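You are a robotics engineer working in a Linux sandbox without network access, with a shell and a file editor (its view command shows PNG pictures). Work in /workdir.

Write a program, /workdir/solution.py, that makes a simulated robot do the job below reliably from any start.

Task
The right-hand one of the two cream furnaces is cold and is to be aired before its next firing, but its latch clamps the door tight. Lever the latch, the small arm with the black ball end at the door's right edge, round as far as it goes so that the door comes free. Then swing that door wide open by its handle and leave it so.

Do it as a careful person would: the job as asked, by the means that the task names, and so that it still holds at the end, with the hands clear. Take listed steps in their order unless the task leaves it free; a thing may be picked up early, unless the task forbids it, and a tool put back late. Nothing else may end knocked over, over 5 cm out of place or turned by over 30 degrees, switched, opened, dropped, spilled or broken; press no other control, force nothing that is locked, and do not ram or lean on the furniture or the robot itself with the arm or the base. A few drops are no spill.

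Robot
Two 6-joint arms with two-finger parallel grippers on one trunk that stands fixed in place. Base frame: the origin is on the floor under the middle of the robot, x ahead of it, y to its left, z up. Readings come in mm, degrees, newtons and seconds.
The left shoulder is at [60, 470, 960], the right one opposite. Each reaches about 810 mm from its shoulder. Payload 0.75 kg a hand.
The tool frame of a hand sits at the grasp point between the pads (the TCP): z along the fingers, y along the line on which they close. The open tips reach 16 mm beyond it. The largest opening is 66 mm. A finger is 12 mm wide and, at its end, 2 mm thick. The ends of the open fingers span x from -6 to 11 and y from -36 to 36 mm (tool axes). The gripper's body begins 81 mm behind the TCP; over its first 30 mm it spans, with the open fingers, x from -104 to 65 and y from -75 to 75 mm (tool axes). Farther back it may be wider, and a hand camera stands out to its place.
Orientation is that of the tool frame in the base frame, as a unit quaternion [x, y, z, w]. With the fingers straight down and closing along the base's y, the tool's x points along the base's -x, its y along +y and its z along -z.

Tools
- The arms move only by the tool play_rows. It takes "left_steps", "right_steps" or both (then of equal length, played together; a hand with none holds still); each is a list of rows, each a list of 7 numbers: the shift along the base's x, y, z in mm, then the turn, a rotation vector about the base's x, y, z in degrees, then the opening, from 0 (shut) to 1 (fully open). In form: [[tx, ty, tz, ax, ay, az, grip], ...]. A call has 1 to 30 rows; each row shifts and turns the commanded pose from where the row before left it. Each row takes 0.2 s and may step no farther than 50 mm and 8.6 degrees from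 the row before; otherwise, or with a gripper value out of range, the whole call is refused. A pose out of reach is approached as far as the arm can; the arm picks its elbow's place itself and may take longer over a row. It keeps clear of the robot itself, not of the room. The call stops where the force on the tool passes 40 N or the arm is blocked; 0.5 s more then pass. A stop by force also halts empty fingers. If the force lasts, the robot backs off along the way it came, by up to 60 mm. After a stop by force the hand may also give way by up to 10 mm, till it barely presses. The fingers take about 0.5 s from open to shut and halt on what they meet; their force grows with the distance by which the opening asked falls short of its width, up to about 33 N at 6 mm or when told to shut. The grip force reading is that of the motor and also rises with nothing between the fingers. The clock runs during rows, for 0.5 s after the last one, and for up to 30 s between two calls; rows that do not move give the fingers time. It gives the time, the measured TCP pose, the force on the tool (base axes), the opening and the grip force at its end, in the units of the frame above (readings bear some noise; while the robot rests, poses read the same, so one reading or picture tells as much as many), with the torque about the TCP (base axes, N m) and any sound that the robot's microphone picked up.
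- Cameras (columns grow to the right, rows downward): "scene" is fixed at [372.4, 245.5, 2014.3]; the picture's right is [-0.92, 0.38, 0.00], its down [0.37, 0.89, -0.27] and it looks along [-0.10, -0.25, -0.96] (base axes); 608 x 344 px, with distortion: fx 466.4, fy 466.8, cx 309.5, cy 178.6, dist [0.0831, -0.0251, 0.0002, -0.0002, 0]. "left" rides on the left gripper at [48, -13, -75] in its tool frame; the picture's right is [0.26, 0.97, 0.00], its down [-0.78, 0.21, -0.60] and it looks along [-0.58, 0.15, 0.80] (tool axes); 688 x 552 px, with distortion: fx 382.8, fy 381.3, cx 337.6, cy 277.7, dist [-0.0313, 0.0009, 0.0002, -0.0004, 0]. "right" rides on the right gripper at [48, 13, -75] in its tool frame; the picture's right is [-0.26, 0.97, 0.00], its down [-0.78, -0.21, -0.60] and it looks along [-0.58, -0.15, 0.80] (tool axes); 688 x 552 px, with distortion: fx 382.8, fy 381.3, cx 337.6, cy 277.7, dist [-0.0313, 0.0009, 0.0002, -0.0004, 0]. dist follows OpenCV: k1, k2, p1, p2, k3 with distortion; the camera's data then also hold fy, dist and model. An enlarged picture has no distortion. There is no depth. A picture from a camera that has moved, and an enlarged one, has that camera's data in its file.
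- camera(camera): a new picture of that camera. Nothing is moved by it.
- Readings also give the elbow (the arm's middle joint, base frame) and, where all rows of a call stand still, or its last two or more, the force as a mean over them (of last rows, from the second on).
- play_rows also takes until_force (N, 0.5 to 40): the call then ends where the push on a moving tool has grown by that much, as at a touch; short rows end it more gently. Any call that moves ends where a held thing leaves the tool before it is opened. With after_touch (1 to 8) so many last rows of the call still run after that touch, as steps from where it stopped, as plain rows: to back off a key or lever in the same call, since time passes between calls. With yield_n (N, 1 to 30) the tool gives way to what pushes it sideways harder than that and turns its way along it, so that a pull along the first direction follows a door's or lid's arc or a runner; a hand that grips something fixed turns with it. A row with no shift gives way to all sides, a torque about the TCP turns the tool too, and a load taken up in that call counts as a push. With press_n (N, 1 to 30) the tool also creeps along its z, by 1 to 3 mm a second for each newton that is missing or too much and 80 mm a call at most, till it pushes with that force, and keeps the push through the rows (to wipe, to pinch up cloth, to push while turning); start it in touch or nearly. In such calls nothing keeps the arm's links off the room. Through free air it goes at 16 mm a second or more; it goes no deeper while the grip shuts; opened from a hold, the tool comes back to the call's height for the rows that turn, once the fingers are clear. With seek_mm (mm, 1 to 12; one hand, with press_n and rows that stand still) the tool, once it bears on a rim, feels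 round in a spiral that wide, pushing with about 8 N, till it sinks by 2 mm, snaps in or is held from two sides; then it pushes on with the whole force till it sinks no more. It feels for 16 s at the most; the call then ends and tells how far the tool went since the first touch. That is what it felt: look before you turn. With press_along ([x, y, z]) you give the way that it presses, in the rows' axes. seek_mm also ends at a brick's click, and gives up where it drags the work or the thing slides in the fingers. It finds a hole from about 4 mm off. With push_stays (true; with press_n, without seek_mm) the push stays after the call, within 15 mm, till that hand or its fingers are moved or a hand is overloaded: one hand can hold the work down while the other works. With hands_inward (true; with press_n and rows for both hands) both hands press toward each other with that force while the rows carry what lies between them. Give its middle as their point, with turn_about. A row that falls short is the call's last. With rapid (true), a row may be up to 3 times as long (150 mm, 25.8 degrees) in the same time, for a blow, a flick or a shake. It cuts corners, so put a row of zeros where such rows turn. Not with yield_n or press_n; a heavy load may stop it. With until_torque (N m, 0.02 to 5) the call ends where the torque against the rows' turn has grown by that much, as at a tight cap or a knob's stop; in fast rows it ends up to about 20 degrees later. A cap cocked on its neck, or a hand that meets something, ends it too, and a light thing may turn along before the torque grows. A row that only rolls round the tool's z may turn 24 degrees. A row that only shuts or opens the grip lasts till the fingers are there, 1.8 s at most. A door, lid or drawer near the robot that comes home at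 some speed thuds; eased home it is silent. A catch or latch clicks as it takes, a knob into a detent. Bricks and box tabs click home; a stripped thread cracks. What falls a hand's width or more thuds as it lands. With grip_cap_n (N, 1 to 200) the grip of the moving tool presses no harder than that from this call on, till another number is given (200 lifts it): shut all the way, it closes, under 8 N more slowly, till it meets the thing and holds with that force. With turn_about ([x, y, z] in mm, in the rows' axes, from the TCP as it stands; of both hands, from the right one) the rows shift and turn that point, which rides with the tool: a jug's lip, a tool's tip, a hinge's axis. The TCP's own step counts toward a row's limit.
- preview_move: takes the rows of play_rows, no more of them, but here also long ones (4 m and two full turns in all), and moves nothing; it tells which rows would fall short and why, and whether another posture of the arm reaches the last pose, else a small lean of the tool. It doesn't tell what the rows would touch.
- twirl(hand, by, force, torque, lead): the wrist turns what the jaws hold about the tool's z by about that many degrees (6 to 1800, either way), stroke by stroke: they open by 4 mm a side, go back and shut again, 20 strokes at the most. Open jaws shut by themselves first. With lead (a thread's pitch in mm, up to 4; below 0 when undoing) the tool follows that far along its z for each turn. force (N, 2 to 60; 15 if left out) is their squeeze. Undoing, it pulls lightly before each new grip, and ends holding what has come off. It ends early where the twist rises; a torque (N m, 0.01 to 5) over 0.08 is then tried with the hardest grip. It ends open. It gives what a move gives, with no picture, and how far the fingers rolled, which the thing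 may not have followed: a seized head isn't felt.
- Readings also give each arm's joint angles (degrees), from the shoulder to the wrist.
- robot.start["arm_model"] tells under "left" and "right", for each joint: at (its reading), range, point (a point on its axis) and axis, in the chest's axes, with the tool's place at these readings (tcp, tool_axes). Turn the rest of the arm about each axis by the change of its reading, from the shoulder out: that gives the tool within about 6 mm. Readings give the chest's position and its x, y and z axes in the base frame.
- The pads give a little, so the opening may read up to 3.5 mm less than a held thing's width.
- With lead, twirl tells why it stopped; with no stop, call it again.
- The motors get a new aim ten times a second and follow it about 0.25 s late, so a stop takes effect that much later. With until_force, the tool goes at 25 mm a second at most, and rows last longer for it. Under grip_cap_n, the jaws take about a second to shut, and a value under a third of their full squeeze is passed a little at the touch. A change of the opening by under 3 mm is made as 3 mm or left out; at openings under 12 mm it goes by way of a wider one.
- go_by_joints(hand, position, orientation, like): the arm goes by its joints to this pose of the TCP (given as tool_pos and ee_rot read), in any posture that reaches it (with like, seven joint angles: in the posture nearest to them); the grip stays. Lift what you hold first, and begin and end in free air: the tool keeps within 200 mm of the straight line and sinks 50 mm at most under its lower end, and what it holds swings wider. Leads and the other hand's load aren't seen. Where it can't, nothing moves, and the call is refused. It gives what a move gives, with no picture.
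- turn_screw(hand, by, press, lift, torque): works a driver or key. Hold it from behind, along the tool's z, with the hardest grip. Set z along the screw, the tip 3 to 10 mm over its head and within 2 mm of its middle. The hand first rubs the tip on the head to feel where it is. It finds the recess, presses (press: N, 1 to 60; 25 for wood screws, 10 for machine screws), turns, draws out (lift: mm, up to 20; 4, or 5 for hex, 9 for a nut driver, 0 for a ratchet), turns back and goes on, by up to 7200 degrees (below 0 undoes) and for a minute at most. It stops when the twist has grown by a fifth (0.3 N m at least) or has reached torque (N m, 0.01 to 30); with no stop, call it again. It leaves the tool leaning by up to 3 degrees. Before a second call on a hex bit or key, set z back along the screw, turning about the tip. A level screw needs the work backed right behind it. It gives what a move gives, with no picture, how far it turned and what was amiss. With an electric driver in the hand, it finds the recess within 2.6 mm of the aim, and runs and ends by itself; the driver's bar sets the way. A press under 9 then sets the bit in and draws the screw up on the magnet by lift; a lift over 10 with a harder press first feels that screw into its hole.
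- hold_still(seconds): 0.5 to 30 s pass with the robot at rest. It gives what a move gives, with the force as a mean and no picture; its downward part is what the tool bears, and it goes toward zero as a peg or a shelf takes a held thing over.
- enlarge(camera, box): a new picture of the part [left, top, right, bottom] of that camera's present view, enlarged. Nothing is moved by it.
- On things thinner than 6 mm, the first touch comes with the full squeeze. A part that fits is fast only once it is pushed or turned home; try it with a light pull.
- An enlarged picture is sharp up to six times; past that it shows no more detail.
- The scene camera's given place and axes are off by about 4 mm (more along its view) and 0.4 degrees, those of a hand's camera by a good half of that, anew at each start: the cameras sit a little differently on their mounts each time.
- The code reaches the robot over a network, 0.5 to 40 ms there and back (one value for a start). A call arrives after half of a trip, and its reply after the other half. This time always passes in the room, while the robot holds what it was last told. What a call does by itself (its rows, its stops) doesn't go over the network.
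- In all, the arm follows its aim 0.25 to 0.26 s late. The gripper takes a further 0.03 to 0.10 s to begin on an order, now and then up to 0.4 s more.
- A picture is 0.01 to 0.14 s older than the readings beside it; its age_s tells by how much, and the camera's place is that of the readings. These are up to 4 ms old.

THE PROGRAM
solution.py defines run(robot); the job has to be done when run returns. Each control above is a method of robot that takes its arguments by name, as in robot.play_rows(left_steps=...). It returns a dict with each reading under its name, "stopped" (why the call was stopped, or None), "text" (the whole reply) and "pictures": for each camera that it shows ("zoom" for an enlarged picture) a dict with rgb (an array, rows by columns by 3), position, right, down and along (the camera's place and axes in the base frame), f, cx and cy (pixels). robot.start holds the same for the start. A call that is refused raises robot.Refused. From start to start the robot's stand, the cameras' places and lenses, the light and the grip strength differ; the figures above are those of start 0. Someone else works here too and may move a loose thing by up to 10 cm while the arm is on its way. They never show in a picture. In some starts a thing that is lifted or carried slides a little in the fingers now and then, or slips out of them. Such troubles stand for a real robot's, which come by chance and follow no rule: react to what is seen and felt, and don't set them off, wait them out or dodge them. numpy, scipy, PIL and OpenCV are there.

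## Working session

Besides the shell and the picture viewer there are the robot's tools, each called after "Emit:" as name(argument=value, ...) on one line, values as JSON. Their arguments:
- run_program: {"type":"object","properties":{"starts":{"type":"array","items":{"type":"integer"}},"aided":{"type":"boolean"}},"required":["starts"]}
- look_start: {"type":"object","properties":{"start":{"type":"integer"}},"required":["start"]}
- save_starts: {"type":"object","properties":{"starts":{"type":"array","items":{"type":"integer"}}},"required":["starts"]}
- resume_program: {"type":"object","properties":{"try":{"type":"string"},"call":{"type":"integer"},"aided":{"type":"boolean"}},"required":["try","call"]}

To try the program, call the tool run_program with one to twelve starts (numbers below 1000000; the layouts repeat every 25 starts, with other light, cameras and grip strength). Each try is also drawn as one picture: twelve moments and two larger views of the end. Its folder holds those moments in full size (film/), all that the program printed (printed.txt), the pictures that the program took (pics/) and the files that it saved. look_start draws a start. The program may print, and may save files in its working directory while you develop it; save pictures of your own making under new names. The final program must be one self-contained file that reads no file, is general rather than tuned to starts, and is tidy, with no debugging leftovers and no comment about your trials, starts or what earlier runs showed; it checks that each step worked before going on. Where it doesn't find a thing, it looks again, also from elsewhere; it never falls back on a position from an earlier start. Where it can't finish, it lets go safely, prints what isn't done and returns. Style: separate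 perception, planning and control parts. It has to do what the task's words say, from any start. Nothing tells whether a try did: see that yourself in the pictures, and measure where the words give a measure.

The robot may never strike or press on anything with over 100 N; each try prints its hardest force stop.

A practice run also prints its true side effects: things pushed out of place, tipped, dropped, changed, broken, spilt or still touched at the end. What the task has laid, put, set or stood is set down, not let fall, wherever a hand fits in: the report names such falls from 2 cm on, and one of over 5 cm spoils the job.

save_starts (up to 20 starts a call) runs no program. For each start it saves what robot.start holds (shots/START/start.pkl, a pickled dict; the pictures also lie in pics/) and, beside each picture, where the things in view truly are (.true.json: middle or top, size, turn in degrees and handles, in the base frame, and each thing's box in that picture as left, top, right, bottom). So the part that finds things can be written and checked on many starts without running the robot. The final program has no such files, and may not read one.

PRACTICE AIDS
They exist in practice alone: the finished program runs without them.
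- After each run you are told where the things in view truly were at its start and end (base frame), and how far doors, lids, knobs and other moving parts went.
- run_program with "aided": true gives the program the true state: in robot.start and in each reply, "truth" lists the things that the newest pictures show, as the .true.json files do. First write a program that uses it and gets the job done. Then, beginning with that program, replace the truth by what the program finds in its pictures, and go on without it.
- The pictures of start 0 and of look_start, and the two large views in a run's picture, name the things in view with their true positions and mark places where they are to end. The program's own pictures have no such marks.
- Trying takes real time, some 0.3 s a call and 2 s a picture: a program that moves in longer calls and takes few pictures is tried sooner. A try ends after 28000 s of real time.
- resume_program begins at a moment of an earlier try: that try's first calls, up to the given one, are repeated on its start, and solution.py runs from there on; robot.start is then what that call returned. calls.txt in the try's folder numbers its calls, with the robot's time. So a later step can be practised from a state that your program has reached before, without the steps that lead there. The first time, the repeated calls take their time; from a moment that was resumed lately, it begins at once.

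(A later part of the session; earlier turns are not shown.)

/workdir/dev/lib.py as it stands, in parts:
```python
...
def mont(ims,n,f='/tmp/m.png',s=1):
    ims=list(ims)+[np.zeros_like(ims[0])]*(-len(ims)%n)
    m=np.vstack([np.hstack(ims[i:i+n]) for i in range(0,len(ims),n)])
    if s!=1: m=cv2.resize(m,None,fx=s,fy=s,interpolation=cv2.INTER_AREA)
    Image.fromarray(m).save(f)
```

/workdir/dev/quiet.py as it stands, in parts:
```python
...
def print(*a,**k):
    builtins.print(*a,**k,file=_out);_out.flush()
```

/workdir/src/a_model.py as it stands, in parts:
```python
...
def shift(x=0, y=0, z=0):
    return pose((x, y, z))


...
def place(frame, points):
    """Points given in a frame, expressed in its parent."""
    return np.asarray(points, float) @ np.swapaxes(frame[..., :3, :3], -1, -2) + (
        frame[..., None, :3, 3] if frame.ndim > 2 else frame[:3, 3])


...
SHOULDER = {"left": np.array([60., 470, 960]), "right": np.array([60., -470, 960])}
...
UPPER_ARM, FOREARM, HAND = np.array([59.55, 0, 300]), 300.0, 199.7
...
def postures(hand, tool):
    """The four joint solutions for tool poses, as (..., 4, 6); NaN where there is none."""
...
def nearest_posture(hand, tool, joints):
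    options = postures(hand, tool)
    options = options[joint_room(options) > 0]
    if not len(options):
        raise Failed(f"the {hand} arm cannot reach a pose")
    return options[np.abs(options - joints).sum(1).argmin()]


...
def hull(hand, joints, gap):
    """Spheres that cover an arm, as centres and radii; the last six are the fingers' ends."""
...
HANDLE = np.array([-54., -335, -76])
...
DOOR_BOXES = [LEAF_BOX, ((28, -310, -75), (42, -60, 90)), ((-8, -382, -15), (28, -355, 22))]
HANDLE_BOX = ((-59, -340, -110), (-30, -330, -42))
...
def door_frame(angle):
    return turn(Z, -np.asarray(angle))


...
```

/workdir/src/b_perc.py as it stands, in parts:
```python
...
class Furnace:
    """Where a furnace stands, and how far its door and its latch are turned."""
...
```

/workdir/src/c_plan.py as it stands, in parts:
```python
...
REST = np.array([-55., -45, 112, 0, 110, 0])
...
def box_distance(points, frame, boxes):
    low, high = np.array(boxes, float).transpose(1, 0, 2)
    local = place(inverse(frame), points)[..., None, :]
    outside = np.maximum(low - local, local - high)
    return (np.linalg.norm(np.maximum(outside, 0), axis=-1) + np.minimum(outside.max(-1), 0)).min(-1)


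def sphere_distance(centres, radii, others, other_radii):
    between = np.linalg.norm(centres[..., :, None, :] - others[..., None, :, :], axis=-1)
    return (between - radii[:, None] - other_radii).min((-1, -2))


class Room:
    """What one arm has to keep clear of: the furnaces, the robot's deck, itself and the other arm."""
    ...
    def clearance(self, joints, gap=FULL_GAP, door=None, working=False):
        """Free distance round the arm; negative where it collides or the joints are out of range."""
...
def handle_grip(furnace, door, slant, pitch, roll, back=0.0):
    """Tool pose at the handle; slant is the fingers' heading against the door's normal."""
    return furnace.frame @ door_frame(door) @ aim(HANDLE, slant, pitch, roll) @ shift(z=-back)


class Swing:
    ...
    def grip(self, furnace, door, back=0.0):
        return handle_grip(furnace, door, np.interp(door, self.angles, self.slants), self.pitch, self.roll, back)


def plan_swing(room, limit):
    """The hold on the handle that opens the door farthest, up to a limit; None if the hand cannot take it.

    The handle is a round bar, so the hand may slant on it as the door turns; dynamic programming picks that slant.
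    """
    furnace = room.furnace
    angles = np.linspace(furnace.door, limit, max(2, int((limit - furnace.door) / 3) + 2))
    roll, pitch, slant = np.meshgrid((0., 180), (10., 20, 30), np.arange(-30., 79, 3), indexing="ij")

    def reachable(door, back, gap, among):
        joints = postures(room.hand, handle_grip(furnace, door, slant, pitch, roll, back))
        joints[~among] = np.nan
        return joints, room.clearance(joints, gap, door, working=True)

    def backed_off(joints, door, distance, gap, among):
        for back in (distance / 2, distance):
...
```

View /workdir/runs/013_start2/film.png

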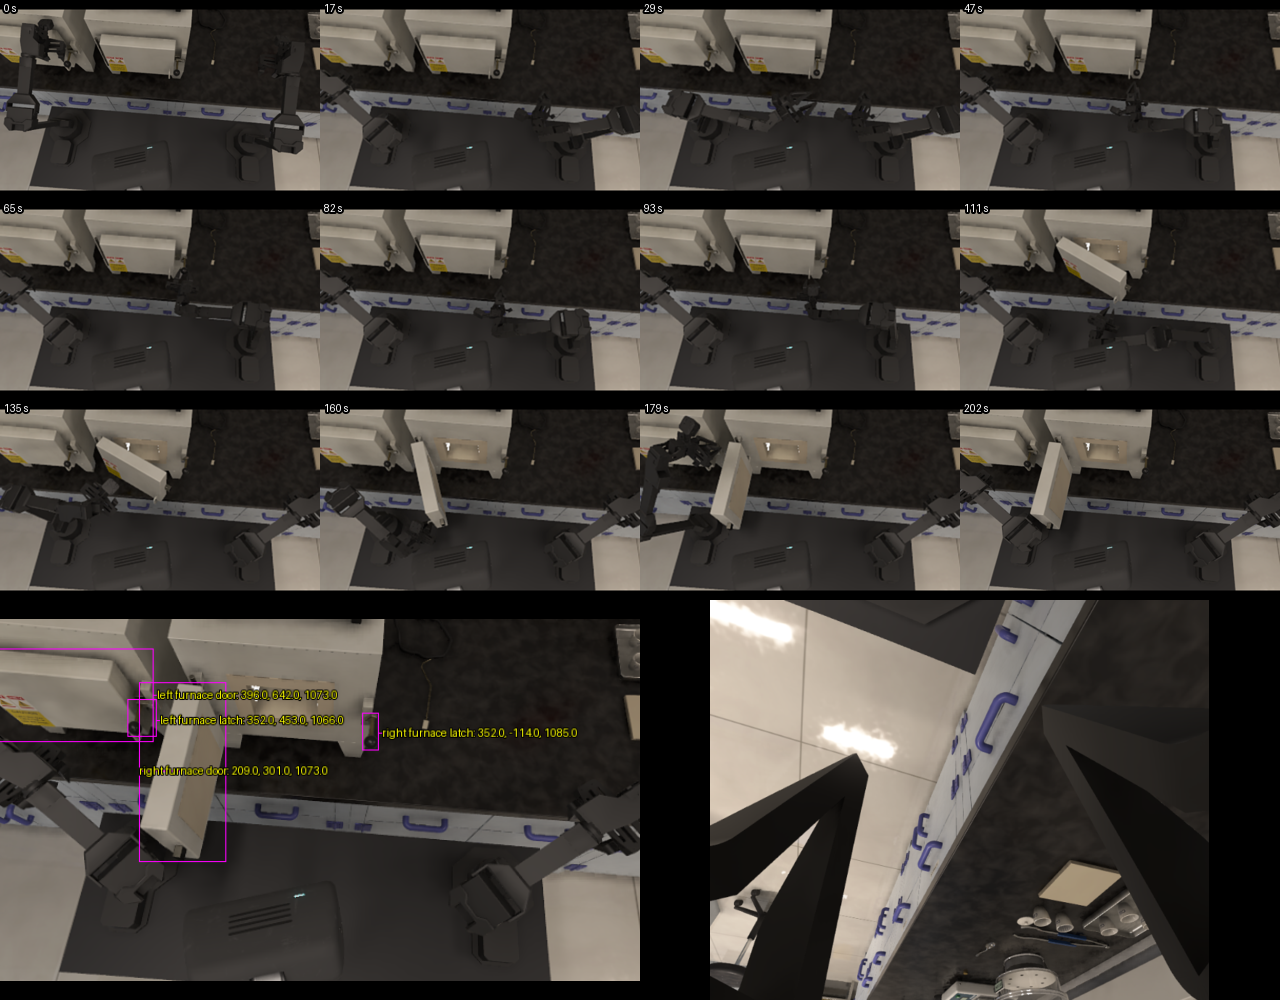

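```bash
cd /workdir && grep -E "^  l push" runs/013_start3/out.txt | tail -16 | awk '{print $1,$2,$4,$(NF-1),$NF}'; grep -n "play_rows" runs/013_start3/calls.txt | tail -32 | tr '\n' ';'; cat runs/013_start2/printed.txt | head -30
```

```text
l push5.3 159.9 D 75.9
l push3.4 161.0 D 79.5
l push3.3 162.1 D 82.9
l push3.9 163.5 D 86.8
l push0.3 164.6 D 90.6
l push0.0 165.7 D 94.1
l push0.0 166.8 D 97.9
l push0.0 167.9 D 101.4
l push0.0 169.1 D 105.0
l push0.0 169.8 D 105.7
l push2.2 170.5 D 106.7
l push2.9 171.2 D 108.2
l push2.2 172.2 D 109.3
l push2.9 172.9 D 110.0
l push5.1 173.6 D 110.0
l push0.0 174.6 D 110.0
112:112 146.3 s play_rows;113:113 147.4 s play_rows;114:114 148.6 s play_rows;115:115 149.7 s play_rows;116:116 150.8 s play_rows;117:117 152.0 s play_rows;118:118 153.1 s play_rows;119:119 154.3 s play_rows;120:120 155.4 s play_rows;121:121 156.5 s play_rows;122:122 157.6 s play_rows;123:123 158.8 s play_rows;124:124 159.9 s play_rows;125:125 161.0 s play_rows;126:126 162.1 s play_rows;127:127 163.5 s play_rows;128:128 164.6 s play_rows;129:129 165.7 s play_rows;130:130 166.8 s play_rows;131:131 167.9 s play_rows;132:132 169.1 s play_rows;133:133 169.8 s play_rows;134:134 170.5 s play_rows;135:135 171.2 s play_rows;136:136 172.2 s play_rows;137:137 172.9 s play_rows;138:138 173.6 s play_rows;140:140 174.6 s play_rows;141:141 176.1 s play_rows;142:142 177.2 s play_rows;143:143 178.4 s play_rows;149:149 188.7 s play_rows;Done: the latch is at 120 degrees and the door stands open at 93.
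```

```bash
cd /workdir && cat > solution.py <<'E'
import numpy as np
from scipy.spatial.transform import Rotation
def run(robot):
    z=Rotation.from_quat(robot.start['left_ee_rot']).as_matrix()[:,2]
    robot.play_rows(left_steps=[[0]*6+[0.33]]*4)
    robot.play_rows(left_steps=[[*(-z*10).tolist(),0,0,0,0.33]]*7)
E
```

```text
(no output)
```

Emit:
resume_program(try="013_start3", call=130)

```text
start 3: the program ran to its end; ended at 170 s after 2 calls; force stops 0; side effects: none; picture: runs/014_start3/film.png
truly, at the start (base frame, mm): right furnace latch middle [552.0, -131.0, 1066.0], turned to -0.0 degrees (shut 0.0, open 120.0); right furnace door middle [596.0, 58.0, 1073.0], turned to 0.0 degrees (shut 0.0, open 110.0); left furnace latch middle [552.0, 403.0, 1066.0], turned to -0.0 degrees (shut 0.0, open 120.0); left furnace door middle [596.0, 592.0, 1073.0], turned to 0.0 degrees (shut 0.0, open 110.0); left furnace controller heat dial middle [674.0, 549.0, 1366.0], turned to 0.0 degrees (shut 0.0, open 120.0); left furnace controller power switch middle [683.0, 449.0, 1367.0], turned to 24.0 degrees (shut 0.0, open 24.0)
truly, at the end (base frame, mm): right furnace latch middle [552.0, -164.0, 1085.0], turned to 120.0 degrees (shut 0.0, open 120.0); right furnace door middle [410.0, 271.0, 1073.0], turned to 98.0 degrees (shut 0.0, open 110.0); left furnace latch middle [552.0, 403.0, 1066.0], turned to -0.0 degrees (shut 0.0, open 120.0); left furnace door middle [596.0, 592.0, 1073.0], turned to 0.0 degrees (shut 0.0, open 110.0)
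truly, parts that move: right furnace latch turns from 0 (shut) to 120 (open) degrees: -0 at the start, -0 to 120 on the way, 120 at the end; right furnace door turns from 0 (shut) to 110 (open) degrees: 0 at the start, 0 to 98 on the way, 98 at the end; left furnace latch turns from 0 (shut) to 120 (open) degrees: -0 at the start, -0 to -0 on the way, -0 at the end; left furnace door turns from 0 (shut) to 110 (open) degrees: 0 at the start, 0 to 0 on the way, 0 at the end; left furnace controller heat dial turns from 0 (shut) to 120 (open) degrees: 0 at the start, 0 to 0 on the way, 0 at the end; left furnace controller power switch turns from 0 (shut) to 24 (open) degrees: 24 at the start, 24 to 24 on the way, 24 at the end; right furnace controller start key slides from 0 (shut) to 3 (open) mm: -0 at the start, -0 to -0 on the way, -0 at the end; right furnace controller stop key slides from 0 (shut) to 3 (open) mm: -0 at the start, -0 to -0 on the way, -0 at the end
```

Emit:
resume_program(try="013_start3", call=129)

```text
start 3: the program ran to its end; ended at 169 s after 2 calls; force stops 0; side effects: none; picture: runs/015_start3/film.png
truly, at the start (base frame, mm): right furnace latch middle [552.0, -131.0, 1066.0], turned to -0.0 degrees (shut 0.0, open 120.0); right furnace door middle [596.0, 58.0, 1073.0], turned to 0.0 degrees (shut 0.0, open 110.0); left furnace latch middle [552.0, 403.0, 1066.0], turned to -0.0 degrees (shut 0.0, open 120.0); left furnace door middle [596.0, 592.0, 1073.0], turned to 0.0 degrees (shut 0.0, open 110.0); left furnace controller heat dial middle [674.0, 549.0, 1366.0], turned to 0.0 degrees (shut 0.0, open 120.0); left furnace controller power switch middle [683.0, 449.0, 1367.0], turned to 24.0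 degrees (shut 0.0, open 24.0)
truly, at the end (base frame, mm): right furnace latch middle [552.0, -164.0, 1085.0], turned to 120.0 degrees (shut 0.0, open 120.0); right furnace door middle [409.0, 259.0, 1073.0], turned to 94.3 degrees (shut 0.0, open 110.0); left furnace latch middle [552.0, 403.0, 1066.0], turned to -0.0 degrees (shut 0.0, open 120.0); left furnace door middle [596.0, 592.0, 1073.0], turned to 0.0 degrees (shut 0.0, open 110.0)
truly, parts that move: right furnace latch turns from 0 (shut) to 120 (open) degrees: -0 at the start, -0 to 120 on the way, 120 at the end; right furnace door turns from 0 (shut) to 110 (open) degrees: 0 at the start, 0 to 94.3 on the way, 94.3 at the end; left furnace latch turns from 0 (shut) to 120 (open) degrees: -0 at the start, -0 to -0 on the way, -0 at the end; left furnace door turns from 0 (shut) to 110 (open) degrees: 0 at the start, 0 to 0 on the way, 0 at the end; left furnace controller heat dial turns from 0 (shut) to 120 (open) degrees: 0 at the start, 0 to 0 on the way, 0 at the end; left furnace controller power switch turns from 0 (shut) to 24 (open) degrees: 24 at the start, 24 to 24 on the way, 24 at the end; right furnace controller start key slides from 0 (shut) to 3 (open) mm: -0 at the start, -0 to -0 on the way, -0 at the end; right furnace controller stop key slides from 0 (shut) to 3 (open) mm: -0 at the start, -0 to -0 on the way, -0 at the end
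```

Emit:
resume_program(try="013_start3", call=128)

```text
start 3: the program ran to its end; ended at 168 s after 2 calls; force stops 0; side effects: furnace2 door was not taken as far as it goes; picture: runs/016_start3/film.png
truly, at the start (base frame, mm): right furnace latch middle [552.0, -131.0, 1066.0], turned to -0.0 degrees (shut 0.0, open 120.0); right furnace door middle [596.0, 58.0, 1073.0], turned to 0.0 degrees (shut 0.0, open 110.0); left furnace latch middle [552.0, 403.0, 1066.0], turned to -0.0 degrees (shut 0.0, open 120.0); left furnace door middle [596.0, 592.0, 1073.0], turned to 0.0 degrees (shut 0.0, open 110.0); left furnace controller heat dial middle [674.0, 549.0, 1366.0], turned to 0.0 degrees (shut 0.0, open 120.0); left furnace controller power switch middle [683.0, 449.0, 1367.0], turned to 24.0 degrees (shut 0.0, open 24.0)
truly, at the end (base frame, mm): right furnace latch middle [552.0, -164.0, 1085.0], turned to 120.0 degrees (shut 0.0, open 120.0); right furnace door middle [409.0, 247.0, 1073.0], turned to 90.6 degrees (shut 0.0, open 110.0); left furnace latch middle [552.0, 403.0, 1066.0], turned to -0.0 degrees (shut 0.0, open 120.0); left furnace door middle [596.0, 592.0, 1073.0], turned to 0.0 degrees (shut 0.0, open 110.0)
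truly, parts that move: right furnace latch turns from 0 (shut) to 120 (open) degrees: -0 at the start, -0 to 120 on the way, 120 at the end; right furnace door turns from 0 (shut) to 110 (open) degrees: 0 at the start, 0 to 90.6 on the way, 90.6 at the end; left furnace latch turns from 0 (shut) to 120 (open) degrees: -0 at the start, -0 to -0 on the way, -0 at the end; left furnace door turns from 0 (shut) to 110 (open) degrees: 0 at the start, 0 to 0 on the way, 0 at the end; left furnace controller heat dial turns from 0 (shut) to 120 (open) degrees: 0 at the start, 0 to 0 on the way, 0 at the end; left furnace controller power switch turns from 0 (shut) to 24 (open) degrees: 24 at the start, 24 to 24 on the way, 24 at the end; right furnace controller start key slides from 0 (shut) to 3 (open) mm: -0 at the start, -0 to -0 on the way, -0 at the end; right furnace controller stop key slides from 0 (shut) to 3 (open) mm: -0 at the start, -0 to -0 on the way, -0 at the end
```

```bash
cd /workdir && tail -42 runs/013_start2/out.txt | cut -c1-210; cat dev/lib.py; ls runs/013_start2/pics | tail -8
```

```text
  l push1.1 t 155.3 p [ 92.  145.8 988. ] lag [-1.9  2.4  3.7] F [-0.4, -12.1, 1.2] gap 4.3 q [116.  -2. 128. -62.  76. 119.] L 120.0 D 55.2 
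  l push0.8 t 156.5 p [ 83.8 164.9 988. ] lag [-1.5  2.4  3.6] F [-1.9, -12.5, -1.0] gap 4.3 q [119.  -4. 131. -60.  78. 121.] L 120.0 D 58.8 
  l push0.2 t 157.6 p [ 76.9 184.7 988. ] lag [-1.3  1.9  3.6] F [-2.1, -11.9, -1.5] gap 4.3 q [122.  -6. 133. -59.  81. 122.] L 120.0 D 62.3 
  l push0.0 t 158.7 p [ 71.1 205.1 987.7] lag [-1.1  1.7  3.8] F [-3.4, -12.0, -2.0] gap 4.3 q [126.  -8. 136. -57.  83. 124.] L 120.0 D 65.9 
  l push0.0 t 159.8 p [ 66.6 225.2 987.7] lag [-0.8  2.5  3.6] F [-5.0, -11.8, -3.5] gap 4.3 q [130. -11. 138. -55.  86. 126.] L 120.0 D 69.4 
  l push0.0 t 160.9 p [ 63.3 245.6 987.4] lag [-0.7  2.4  3.8] F [-2.7, -11.0, -2.7] gap 4.3 q [134. -13. 141. -52.  88. 128.] L 120.0 D 72.9 
  l push0.0 t 162.1 p [ 61.  266.5 987.4] lag [-0.3  2.1  3.6] F [-3.1, -12.1, -4.2] gap 4.3 q [138. -15. 143. -49.  91. 130.] L 120.0 D 76.4 
  l push0.0 t 163.2 p [ 60.3 288.4 987.5] lag [-0.3  1.3  3.4] F [-4.9, -10.6, -6.7] gap 4.3 q [142. -18. 145. -46.  94. 132.] L 120.0 D 80.1 
  l push0.0 t 164.3 p [ 60.8 311.  987.5] lag [-0.   0.7  3.3] F [-6.5, -10.2, -7.3] gap 4.3 q [148. -21. 148. -43.  98. 134.] L 120.0 D 83.8 
  l push0.0 t 165.4 p [ 63.  334.3 987.4] lag [-0.  -0.   3.3] F [-6.1, -10.0, -10.7] gap 4.3 q [154. -24. 150. -39. 101. 137.] L 120.0 D 87.8 
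  l push0.0 t 166.5 p [ 66.7 357.  987.6] lag [0.  0.4 3.1] F [-3.3, -9.3, -13.7] gap 4.3 q [160. -27. 151. -34. 106. 142.] L 120.0 D 91.6 
  l push0.0 t 167.2 p [ 68.4 364.6 987.7] lag [ 0.1 -0.1  3. ] F [-3.8, -9.2, -14.7] gap 4.3 q [162. -28. 152. -32. 107. 143.] L 120.0 D 93.0 
>> release 22.0 45.0
HELD 10
  l push0.0 t 168.0 p [ 68.7 364.7 987.7] lag [-0.  -0.4  1.2] F [-7.2, 2.9, 0.3] gap 4.3 q [162. -28. 152. -32. 107. 143.] L 120.0 D 93.0 
  l  t 169.6 p [ 68.9 364.4 988. ] lag [-0.2 -0.1  0.9] F [0.0, 2.1, 1.4] gap 22.3 q [162. -28. 152. -32. 107. 143.] L 120.0 D 91.5 
  l  t 170.7 p [ 51.8 372.  999.3] lag [-3.5  0.3  1.7] F [9.3, -0.3, -3.9] gap 22.3 q [166. -26. 148. -29. 110. 144.] L 120.0 D 92.0 
  l  t 171.8 p [  32.1  378.  1008.9] lag [-3.4  0.6  3. ] F [9.8, -1.0, -5.5] gap 22.3 q [169. -24. 144. -27. 113. 146.] L 120.0 D 92.0 
>> rest left
  l  t 175.1 p [ -28.4  302.6 1057.6] lag [-0.8 -1.9  6.4] F [0.1, 0.9, -6.1] gap 22.3 q [137. -24. 119. -19. 100.  98.] L 120.0 D 92.0 
  l  t 176.4 p [  22.5  193.7 1204.8] lag [ 1.6  2.1 11.8] F [-1.4, -0.3, -7.1] gap 22.3 q [105. -27.  93. -10.  87.  48.] L 120.0 D 92.0 
  l  t 177.8 p [ 146.1  217.5 1417.6] lag [-1.8  6.7 10. ] F [-2.0, -0.6, -9.4] gap 22.3 q [ 72. -29.  66.  -2.  75.  -1.] L 120.0 D 92.0 
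  l  t 179.1 p [ 256.5  306.9 1333.6] lag [-3.7  4.1  2.4] F [3.3, -6.5, 12.6] gap 22.3 q [ 40. -32.  78.  -1.  83.  -2.] L 120.0 D 92.0 
  l  t 180.4 p [ 279.2  438.7 1257.2] lag [-4.2  1.7  1.5] F [7.1, -2.4, 10.9] gap 22.3 q [  8. -36.  89.  -0.  92.  -3.] L 120.0 D 92.0 
  l  t 181.8 p [ 220.5  539.9 1188.8] lag [-3.5 -1.   1. ] F [7.1, 1.1, 9.7] gap 22.3 q [-24. -40. 101.   0. 101.  -4.] L 120.0 D 92.0 
  l  t 183.1 p [ 128.9  567.9 1131.8] lag [-2.  -2.4  0.3] F [4.7, 4.9, 7.0] gap 22.3 q [-56. -44. 112.   1. 109.  -4.] L 120.0 D 92.0 
  l  t 184.6 p [ 128.5  567.7 1131.3] lag [-1.6 -2.2  0.8] F [5.8, 2.7, 7.4] gap 65.9 q [-56. -44. 112.   1. 109.  -4.] L 120.0 D 92.0 
<< pull_door [ 397.9  289.9 1064.9] [ 0.   0.  -0.9] 92.2992978448021 119.99086388680125 {'left': array([ 1. , -0.4, -0.4, -0.8,  0.9,  4.1]), 'right': array([-1.3, -0.2, -0.1,  2.9,  1.6,  4.1])}
>> look_around right (1, 2)
  r  t 187.2 p [ 200.8 -565.9 1151.3] lag [ 3.6 -1.2  3.1] F [-7.3, 2.4, -9.4] gap 65.9 q [-25. -42. 109.  -9.  97.   3.] L 120.0 D 92.0 
  r  t 188.5 p [ 280.1 -507.3 1186.6] lag [3.4 0.3 4.4] F [-7.7, -1.1, -9.2] gap 65.9 q [  3. -40. 105. -16.  85.   9.] L 120.0 D 92.0 
  r  t 189.8 p [ 318.9 -393.5 1233. ] lag [1.7 2.3 5.4] F [-5.3, -3.6, -9.0] gap 65.9 q [ 32. -37. 100. -22.  73.  16.] L 120.0 D 92.0 
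  r  t 191.0 p [ 281.5 -256.7 1287.7] lag [-0.7  2.3  6.2] F [-3.0, -5.3, -9.6] gap 65.9 q [ 60. -35.  96. -29.  61.  23.] L 120.0 D 92.0 
  r  t 192.2 p [ 272.3 -109.6 1200. ] lag [-1.   2.1  1.3] F [0.5, -0.3, 5.7] gap 65.9 q [ 79. -14.  98. -54.  58.  13.] L 120.0 D 92.0 
  r  t 193.5 p [ 152.1   28.1 1092.7] lag [-2.3  1.7  2.1] F [-0.2, 0.1, 3.8] gap 65.9 q [ 99.   7. 100. -79.  54.   3.] L 120.0 D 92.0 
FIT 11 match 0.84 door 93.0 latch 120.0 guess 92.3 120.0 dhandle [4.2 4.4 3.9] drot [-0.5  0.1 -0.1] at [ 401.2  290.3 1068.7]
>> rest right
  r  t 196.3 p [ 339.6 -150.2 1238.6] lag [ -0.8 -10.6  17.6] F [0.8, 2.7, -6.8] gap 65.9 q [ 75. -10.  98. -79.  65.  -4.] L 120.0 D 92.0 
  r  t 197.5 p [ 352.8 -420.6 1351.4] lag [-5.9 -9.4  8.8] F [0.9, 0.9, -7.4] gap 65.9 q [ 51. -30.  94. -78.  77. -11.] L 120.0 D 92.0 
  r  t 198.8 p [ 304.  -564.1 1247.5] lag [-6.9 -2.9  3.2] F [9.2, 2.9, 7.6] gap 65.9 q [ 16. -34. 100. -53.  88.  -9.] L 120.0 D 92.0 
  r  t 200.2 p [ 194.5 -608.1 1171.2] lag [-5.   1.3  1.9] F [8.7, -2.1, 7.7] gap 65.9 q [-18. -39. 106. -28.  98.  -7.] L 120.0 D 92.0 
  r  t 201.6 p [ 128.8 -568.5 1131.1] lag [-2.   2.9  0.9] F [7.1, -4.7, 6.5] gap 65.9 q [-54. -44. 112.  -3. 108.  -4.] L 120.0 D 92.0 
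import pickle,time,glob,sys,os
for f in sorted(glob.glob('/workdir/src/[a-e]_*.py')): exec(open(f).read())
from PIL import Image
np.set_printoptions(precision=1,suppress=True,linewidth=220)
def overlay(P,F,gain=1.3,col=(255,0,0),img=None,mask=True):
    o=np.clip(P.rgb*gain,0,255).astype(np.uint8) if img is None else img
    if img is None and mask: o[~P.free]=o[~P.free]//2+np.array([0,0,60],np.uint8)
    pts,al,w,parts=F.outline(P.camera[:3,3]);c=place(inverse(P.camera)@F.frame,pts)
    for p in P.project(c[c[:,2]>5]):
        if np.abs(p).max()<2000: cv2.circle(o,(int(round(p[0]*4)),int(round(p[1]*4))),5,col,-1,cv2.LINE_AA,2)
    return o
def mont(ims,n,f='/tmp/m.png',s=1):
    ims=list(ims)+[np.zeros_like(ims[0])]*(-len(ims)%n)
    m=np.vstack([np.hstack(ims[i:i+n]) for i in range(0,len(ims),n)])
    if s!=1: m=cv2.resize(m,None,fx=s,fy=s,interpolation=cv2.INTER_AREA)
    Image.fromarray(m).save(f)
134_left.json
134_left.png
164_left.json
164_left.png
179_right.json
179_right.png
187_right.json
187_right.png
```

```bash
cd /workdir && python3 -c "
exec(open('dev/lib.py').read())
ims=[np.array(Image.open(f).convert('RGB')) for f in ['runs/013_start2/fit10.jpg','runs/013_start2/fit11.jpg']]
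mont(ims,2)"
```

```text
(no output)
```

View /tmp/m.png

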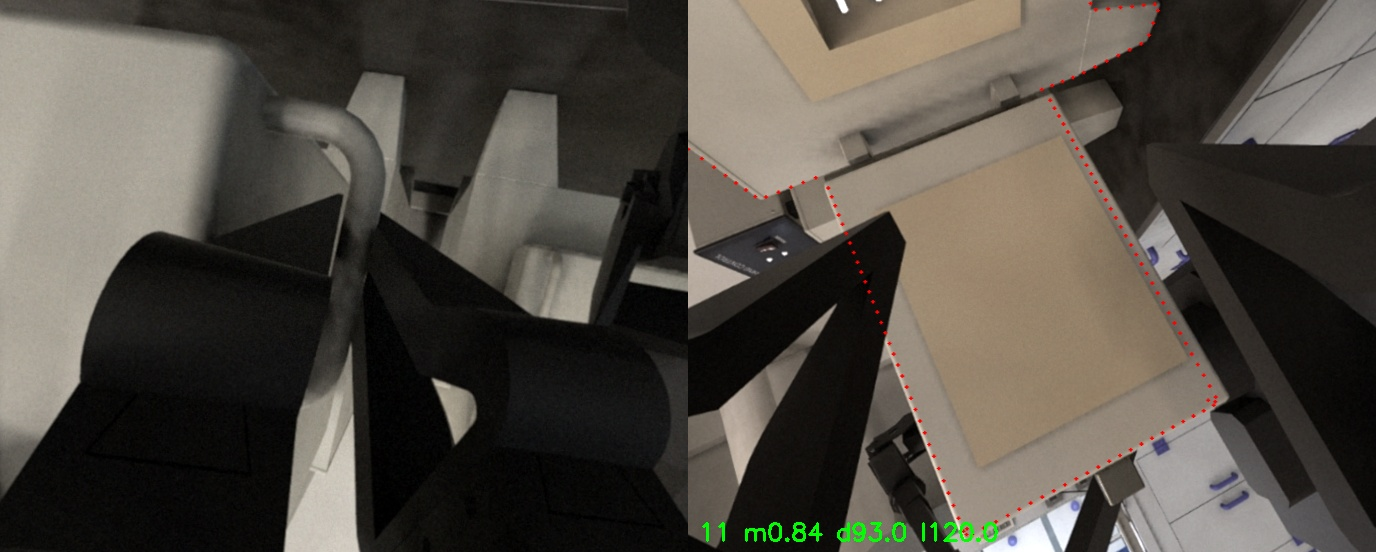

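```bash
cd /workdir && cat > dev/explore.py <<'E'
exec(open('/workdir/dev/lib.py').read())
F=Furnace(shift(396,295,1066),0,120)
room=Room('left',F,REST)
roll,pitch,slant=np.meshgrid((0.,180),np.arange(-10.,76,5),np.arange(-80.,96,5),indexing='ij')
for door in (85,90,94,97,100,103):
    J=postures('left',handle_grip(F,door,slant,pitch,roll))
    c=room.clearance(J,10,door,working=True)
    print('door',door,'handle',place(F.frame@door_frame(door),HANDLE))
    for r in range(2):
      for b in range(4):
        cc=c[r,:,:,b]
        if cc.max()>-8:
            i,j=np.unravel_index(cc.argmax(),cc.shape)
            ok=cc>cc.max()-6
            print('   roll',roll[r,0,0],'br',b,'best %.1f'%cc.max(),'pitch',pitch[r,i,j],'slant',slant[r,i,j],J[r,i,j,b],'near: pitch',pitch[r][ok].min(),pitch[r][ok].max(),'slant',slant[r][ok].min(),slant[r][ok].max())
E
python3 dev/explore.py
```

```text
door 85 handle [ 57.6 319.6 990. ]
   roll 0.0 br 0 best 31.2 pitch 30.0 slant 40.0 [167.3 -37.4 156.2 -47.9  99.5 131.3] near: pitch 15.0 35.0 slant 35.0 55.0
   roll 0.0 br 1 best 31.2 pitch 30.0 slant 40.0 [167.3 -37.4 156.2 132.1 -99.5 -48.7] near: pitch 25.0 35.0 slant 35.0 50.0
   roll 0.0 br 2 best 10.4 pitch 45.0 slant 10.0 [-19.8 -96.1 157.4  50.  113.  -71.8] near: pitch 40.0 45.0 slant 5.0 15.0
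   roll 0.0 br 3 best 6.9 pitch 40.0 slant 10.0 [  -3.6  -98.5  159.9 -130.3 -100.1  119.1] near: pitch 35.0 40.0 slant -5.0 10.0
   roll 180.0 br 0 best 26.8 pitch 0.0 slant 55.0 [163.9  -1.1 155.7 -49.  107.3 -18.9] near: pitch 0.0 40.0 slant -35.0 65.0
   roll 180.0 br 1 best 26.4 pitch 35.0 slant 35.0 [166.9 -44.6 156.3 132.5 -97.6 123.3] near: pitch 25.0 40.0 slant -35.0 50.0
   roll 180.0 br 2 best 7.6 pitch 45.0 slant 15.0 [-19.2 -99.6 156.8  49.7 112.1 115. ] near: pitch 45.0 45.0 slant 5.0 15.0
   roll 180.0 br 3 best -4.5 pitch 40.0 slant 10.0 [  -3.6  -98.5  159.9 -130.3 -100.1  -60.9] near: pitch 40.0 40.0 slant 5.0 10.0
door 90 handle [ 61. 349. 990.]
   roll 0.0 br 0 best 24.6 pitch 35.0 slant -40.0 [  -2.3  -45.9  156.8   39.6  108.1 -133.4] near: pitch 15.0 35.0 slant -50.0 65.0
   roll 0.0 br 1 best 6.2 pitch 45.0 slant 60.0 [ 157.4  -41.4  149.5  145.1 -100.9  -50.2] near: pitch 45.0 50.0 slant -60.0 80.0
   roll 0.0 br 2 best 10.5 pitch 45.0 slant 0.0 [ 92.8 -89.6 158.2  -2.2  66.4   2.9] near: pitch 45.0 45.0 slant -10.0 20.0
   roll 0.0 br 3 best 10.0 pitch 45.0 slant 20.0 [  13.9  -98.2  157.1 -144.   -91.6  134.7] near: pitch 45.0 45.0 slant -10.0 20.0
   roll 180.0 br 0 best 24.1 pitch 40.0 slant -30.0 [ -8.4 -56.1 157.3  39.7 110.   54.9] near: pitch 25.0 45.0 slant -45.0 -20.0
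   roll 180.0 br 1 best 7.3 pitch 50.0 slant -35.0 [  12.   -57.9  153.  -143.  -100.5 -111.2] near: pitch 45.0 55.0 slant -60.0 65.0
   roll 180.0 br 2 best 11.9 pitch 50.0 slant 5.0 [ 34.  -85.7 156.   30.2  83.  132.5] near: pitch 45.0 50.0 slant -10.0 25.0
   roll 180.0 br 3 best 11.9 pitch 50.0 slant 5.0 [  34.   -85.7  156.  -149.8  -83.   -47.5] near: pitch 45.0 50.0 slant -10.0 20.0
door 94 handle [ 65.6 372.2 990. ]
   roll 0.0 br 0 best 21.0 pitch 35.0 slant -45.0 [  -4.2  -39.1  153.9   31.6  110.8 -144.5] near: pitch 15.0 40.0 slant -55.0 75.0
   roll 0.0 br 1 best -4.7 pitch 60.0 slant 80.0 [141.1 -47.1 145.7 156.1 -99.7 -53.1] near: pitch 60.0 70.0 slant -50.0 85.0
   roll 0.0 br 2 best 10.4 pitch 45.0 slant 5.0 [ 94.1 -96.7 157.3  -3.7  74.5   4.6] near: pitch 45.0 45.0 slant -5.0 20.0
   roll 0.0 br 3 best 9.2 pitch 45.0 slant 20.0 [  48.7  -98.7  157.  -162.2  -80.1  158.4] near: pitch 45.0 45.0 slant -5.0 20.0
   roll 180.0 br 0 best 18.1 pitch 40.0 slant -40.0 [ -6.3 -45.5 153.8  31.6 110.9  40.5] near: pitch 0.0 45.0 slant -60.0 -25.0
   roll 180.0 br 2 best 12.0 pitch 50.0 slant 0.0 [ 115.6  -92.   155.5  -14.    78.9 -160.4] near: pitch 45.0 50.0 slant -10.0 35.0
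   roll 180.0 br 3 best 12.0 pitch 50.0 slant 0.0 [115.6 -92.  155.5 166.  -78.9  19.6] near: pitch 45.0 50.0 slant -10.0 35.0
door 97 handle [ 70.1 389.4 990. ]
   roll 0.0 br 0 best 15.5 pitch 40.0 slant -40.0 [ -11.   -42.1  152.4   26.1  112.7 -147.4] near: pitch 5.0 40.0 slant -60.0 85.0
   roll 0.0 br 1 best -7.3 pitch 70.0 slant -50.0 [  32.8  -57.2  146.2 -161.6  -99.    67.4] near: pitch 70.0 75.0 slant -55.0 85.0
   roll 0.0 br 2 best -0.6 pitch 50.0 slant 35.0 [ 33.1 -99.2 154.2  18.1  88.8 -23.3] near: pitch 50.0 50.0 slant -5.0 35.0
   roll 0.0 br 3 best -0.6 pitch 50.0 slant 35.0 [  33.1  -99.2  154.2 -161.9  -88.8  156.7] near: pitch 50.0 50.0 slant -5.0 35.0
   roll 180.0 br 0 best 15.5 pitch 40.0 slant -40.0 [-11.  -42.1 152.4  26.1 112.7  32.6] near: pitch -5.0 50.0 slant -60.0 -25.0
   roll 180.0 br 2 best 12.0 pitch 50.0 slant 0.0 [ 118.8  -97.5  154.6  -13.8   85.2 -161.8] near: pitch 50.0 50.0 slant -5.0 35.0
   roll 180.0 br 3 best 12.0 pitch 50.0 slant 0.0 [118.8 -97.5 154.6 166.2 -85.2  18.2] near: pitch 50.0 50.0 slant -5.0 35.0
door 100 handle [ 75.5 406.4 990. ]
   roll 0.0 br 0 best 1.3 pitch 45.0 slant -25.0 [ -28.3  -47.5  152.    20.6  115.7 -151.2] near: pitch 0.0 60.0 slant -70.0 95.0
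   roll 0.0 br 2 best -0.8 pitch 50.0 slant 25.0 [ 73.6 -99.9 154.    0.9  86.   -1.1] near: pitch 50.0 60.0 slant 20.0 75.0
   roll 0.0 br 3 best -6.4 pitch 55.0 slant 55.0 [  14.8  -99.2  151.7 -163.1  -96.1  156.4] near: pitch 55.0 55.0 slant 40.0 55.0
   roll 180.0 br 0 best 1.9 pitch 50.0 slant -20.0 [-30.8 -53.  151.7  20.4 116.1  32.5] near: pitch -10.0 55.0 slant -70.0 95.0
   roll 180.0 br 2 best 2.4 pitch 55.0 slant 0.0 [ 125.7  -97.5  152.1  -14.4   93.  -159.2] near: pitch 55.0 55.0 slant -10.0 50.0
   roll 180.0 br 3 best 2.4 pitch 55.0 slant 0.0 [125.7 -97.5 152.1 165.6 -93.   20.8] near: pitch 55.0 55.0 slant -10.0 50.0
door 103 handle [ 81.7 423.  990. ]
   roll 0.0 br 0 best -6.6 pitch 30.0 slant -70.0 [   7.6  -20.8  145.7   13.8  113.6 -166.9] near: pitch 10.0 75.0 slant -75.0 -10.0
   roll 0.0 br 2 best -5.4 pitch 55.0 slant 60.0 [ 26.6 -99.6 151.6   9.3  94.1 -12.9] near: pitch 55.0 70.0 slant -50.0 75.0
   roll 0.0 br 3 best -5.4 pitch 55.0 slant 60.0 [  26.6  -99.6  151.6 -170.7  -94.1  167.1] near: pitch 55.0 60.0 slant 60.0 75.0
   roll 180.0 br 0 best -6.6 pitch 30.0 slant -70.0 [  7.6 -20.8 145.7  13.8 113.6  13.1] near: pitch -5.0 60.0 slant -75.0 80.0
   roll 180.0 br 2 best 1.8 pitch 55.0 slant 15.0 [ 104.7  -99.7  151.5   -9.5   94.2 -166.9] near: pitch 55.0 55.0 slant 15.0 20.0
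   roll 180.0 br 3 best 1.8 pitch 55.0 slant 15.0 [104.7 -99.7 151.5 170.5 -94.2  13.1] near: pitch 55.0 55.0 slant 15.0 15.0
```

```bash
cd /workdir && sed -i 's/np.meshgrid((0., 180), (10., 20, 30), np.arange(-30., 79, 3), indexing="ij")/np.meshgrid((0., 180), (15., 25, 35, 42), np.arange(-54., 55, 3), indexing="ij")/' src/c_plan.py && cat > dev/explore2.py <<'E'
exec(open('/workdir/dev/lib.py').read())
for name,xy in (('C',(396,295)),('A',(596,245)),('B',(546,245)),('D',(596,195))):
  for d0 in ((28,45,60,80) if name=='C' else (28,)):
    F=Furnace(shift(*xy,1066),d0,120)
    room=Room('left',F,REST)
    t=time.time();S=plan_swing(room,110)
    if S is None: print(name,d0,None);continue
    print(name,d0,'end %.1f'%S.angles[-1],'pitch',S.pitch,'roll',S.roll,'slants',np.array(S.slants)[::3],S.slants[-1],'t %.1f'%(time.time()-t))
    q=S.standoff;cl=[];qs=[]
    for a in S.angles:
        q=nearest_posture('left',S.grip(F,a),q);cl.append(room.clearance(q[None],10,a,True)[0]);qs.append(q)
    print('   ',qs[0],qs[len(qs)//2],qs[-1],np.array(cl).round()[::2],cl[-1].round())
E
python3 dev/explore2.py
```

```text
C 28 end 95.4 pitch 42.0 roll 0.0 slants [-18. -18. -24. -27. -27. -27. -27. -30.] -33.0 t 4.2
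    [ 85.3   2.3 114.2 -54.   35.6  76.9] [ 84.2 -41.  150.8  11.4  22.7 -14.5] [ -14.9  -48.8  154.    29.   113.5 -141. ] [17. 17. 17. 16. 16. 16. 16. 16. 16. 16. 15. 15.] 14.0
C 45 end 86.4 pitch 35.0 roll 0.0 slants [21. 21. 27. 36. 45.] 51.0 t 3.0
    [106.1   0.6 120.5 -61.9  66.9 112.7] [126.5 -19.8 141.6 -58.9  73.  117.2] [160.6 -35.3 152.  -42.7  99.5 132.3] [31. 31. 31. 30. 28. 26. 24. 22.] 22.0
C 60 end 86.5 pitch 42.0 roll 180.0 slants [21. 30. 39. 48.] 48.0 t 1.9
    [115.5 -19.  136.7 -54.7  62.3 -76.5] [134.7 -31.7 145.9 -49.   78.3 -67.9] [157.3 -41.7 151.2 -41.   96.6 -56.3] [24. 22. 20. 18. 16.] 14.0
C 80 None
A 28 end 110.0 pitch 15.0 roll 0.0 slants [-3. -3. -3. -3. -3.  3. 12. 12. 18. 27.] 30.0 t 5.6
    [ 67.3  24.7  98.9  69.4 -37.7 -53.8] [ 40.4 -15.6 153.7 -45.3 -40.6  29.4] [ -32.3   -3.4  141.  -116.5  -93.2   38.7] [34. 34. 34. 34. 34. 34. 34. 34. 33. 33. 33. 33. 33. 32. 32.] 32.0
B 28 end 110.0 pitch 25.0 roll 0.0 slants [ -9.  -9. -12. -12. -12.  -6.   3.  12.  21.  30.] 33.0 t 5.6
    [ 70.5  18.4 102.   88.1 -30.1 -72.1] [ 45.3 -24.9 152.5 -75.2 -30.4  57.8] [ -38.1  -19.6  148.4 -124.8  -91.9   44.9] [34. 34. 34. 34. 34. 34. 34. 34. 35. 35. 34. 34. 33. 33. 33.] 33.0
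D 28 end 110.0 pitch 15.0 roll 0.0 slants [-3. -3. -3. -3. -3. -3.  6.  9.  9. 15.] 15.0 t 5.8
    [ 69.6  32.3  85.6  78.4 -38.  -63.7] [ 48.2  -8.1 146.4 -38.7 -38.6  25.6] [ -17.8    0.6  135.9 -116.8  -94.    39.5] [34. 34. 34. 34. 34. 34. 34. 34. 34. 33. 33. 33. 33. 33. 33.] 33.0
```

```bash
cd /workdir && cat > dev/explore3.py <<'E'
exec(open('/workdir/dev/lib.py').read())
F=Furnace(shift(396,295,1066),28,120)
room=Room('left',F,REST)
S=plan_swing(room,110)
q=S.standoff
for a,s in zip(S.angles,S.slants):
    q=nearest_posture('left',S.grip(F,a),q)
    T=S.grip(F,a);w=T[:3,3]-HAND*T[:3,2]-SHOULDER['left']
    c,r=hull('left',q,10);leaf=F.frame@door_frame(a)
    dd=box_distance(c,leaf,DOOR_BOXES+[HANDLE_BOX])-r
    print('%.1f'%a,s,q,'wrist r %.0f'%np.hypot(*w[:2]),'upper-door %.0f fore %.0f hand %.0f'%(dd[:12].min(),dd[12:20].min(),dd[20:-10].min()),'self %.0f'%sphere_distance(c[20:],r[20:],c[:8],r[:8]))
E
python3 dev/explore3.py
```

```text
28.0 -18.0 [ 85.3   2.3 114.2 -54.   35.6  76.9] wrist r 340 upper-door 261 fore 133 hand 17 self 284
30.9 -18.0 [ 86.5  -0.6 117.8 -54.2  33.9  76.2] wrist r 323 upper-door 268 fore 133 hand 17 self 276
33.9 -18.0 [ 87.6  -3.5 121.2 -54.3  32.3  75.3] wrist r 307 upper-door 275 fore 133 hand 17 self 266
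36.8 -18.0 [ 88.7  -6.5 124.6 -54.1  30.8  74.1] wrist r 290 upper-door 282 fore 133 hand 17 self 255
39.7 -18.0 [ 89.8  -9.6 127.9 -53.6  29.3  72.5] wrist r 273 upper-door 287 fore 133 hand 17 self 243
42.6 -21.0 [ 89.2 -13.5 131.8 -49.7  24.9  64.7] wrist r 252 upper-door 283 fore 131 hand 16 self 225
45.6 -24.0 [ 88.2 -17.4 135.4 -42.3  20.7  53.1] wrist r 232 upper-door 279 fore 128 hand 16 self 207
48.5 -27.0 [ 86.7 -21.3 138.6 -29.1  17.3  35.5] wrist r 213 upper-door 274 fore 124 hand 16 self 191
51.4 -27.0 [ 86.9 -24.9 141.3 -21.9  17.   26.7] wrist r 197 upper-door 268 fore 124 hand 16 self 175
54.4 -27.0 [ 86.8 -28.6 143.9 -13.8  17.3  16.8] wrist r 180 upper-door 261 fore 124 hand 16 self 160
57.3 -27.0 [ 86.4 -32.5 146.4  -5.1  18.2   6.3] wrist r 163 upper-door 253 fore 124 hand 16 self 144
60.2 -27.0 [ 85.6 -36.7 148.7   3.5  20.   -4.3] wrist r 147 upper-door 245 fore 124 hand 16 self 128
63.1 -27.0 [ 84.2 -41.  150.8  11.4  22.7 -14.5] wrist r 130 upper-door 236 fore 124 hand 16 self 113
66.1 -27.0 [ 82.  -45.4 152.8  18.6  26.4 -24.2] wrist r 114 upper-door 222 fore 124 hand 16 self 97
69.0 -27.0 [ 78.7 -50.  154.4  25.1  31.4 -33.6] wrist r 99 upper-door 203 fore 124 hand 16 self 81
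71.9 -27.0 [ 73.6 -54.5 155.9  31.2  37.8 -43.2] wrist r 84 upper-door 184 fore 124 hand 16 self 65
74.9 -27.0 [ 66.  -58.8 157.   37.1  46.2 -53.4] wrist r 71 upper-door 163 fore 124 hand 16 self 50
77.8 -27.0 [ 54.8 -62.3 157.8  42.5  57.4 -64.9] wrist r 61 upper-door 141 fore 124 hand 16 self 35
80.7 -27.0 [ 39.4 -64.5 158.2  46.7  71.5 -77.9] wrist r 54 upper-door 118 fore 124 hand 16 self 22
83.6 -30.0 [ 21.7 -62.2 157.7  48.   87.8 -95.4] wrist r 61 upper-door 95 fore 121 hand 15 self 15
86.6 -30.0 [   7.4  -60.8  157.4   45.4   99.5 -108. ] wrist r 65 upper-door 76 fore 121 hand 15 self 10
89.5 -30.0 [  -4.1  -57.9  156.8   40.5  107.7 -120.2] wrist r 74 upper-door 59 fore 115 hand 15 self 9
92.4 -30.0 [ -12.5  -54.3  155.8   34.7  112.4 -131.4] wrist r 85 upper-door 42 fore 92 hand 15 self 9
95.4 -33.0 [ -14.9  -48.8  154.    29.   113.5 -141. ] wrist r 103 upper-door 26 fore 73 hand 15 self 4
```

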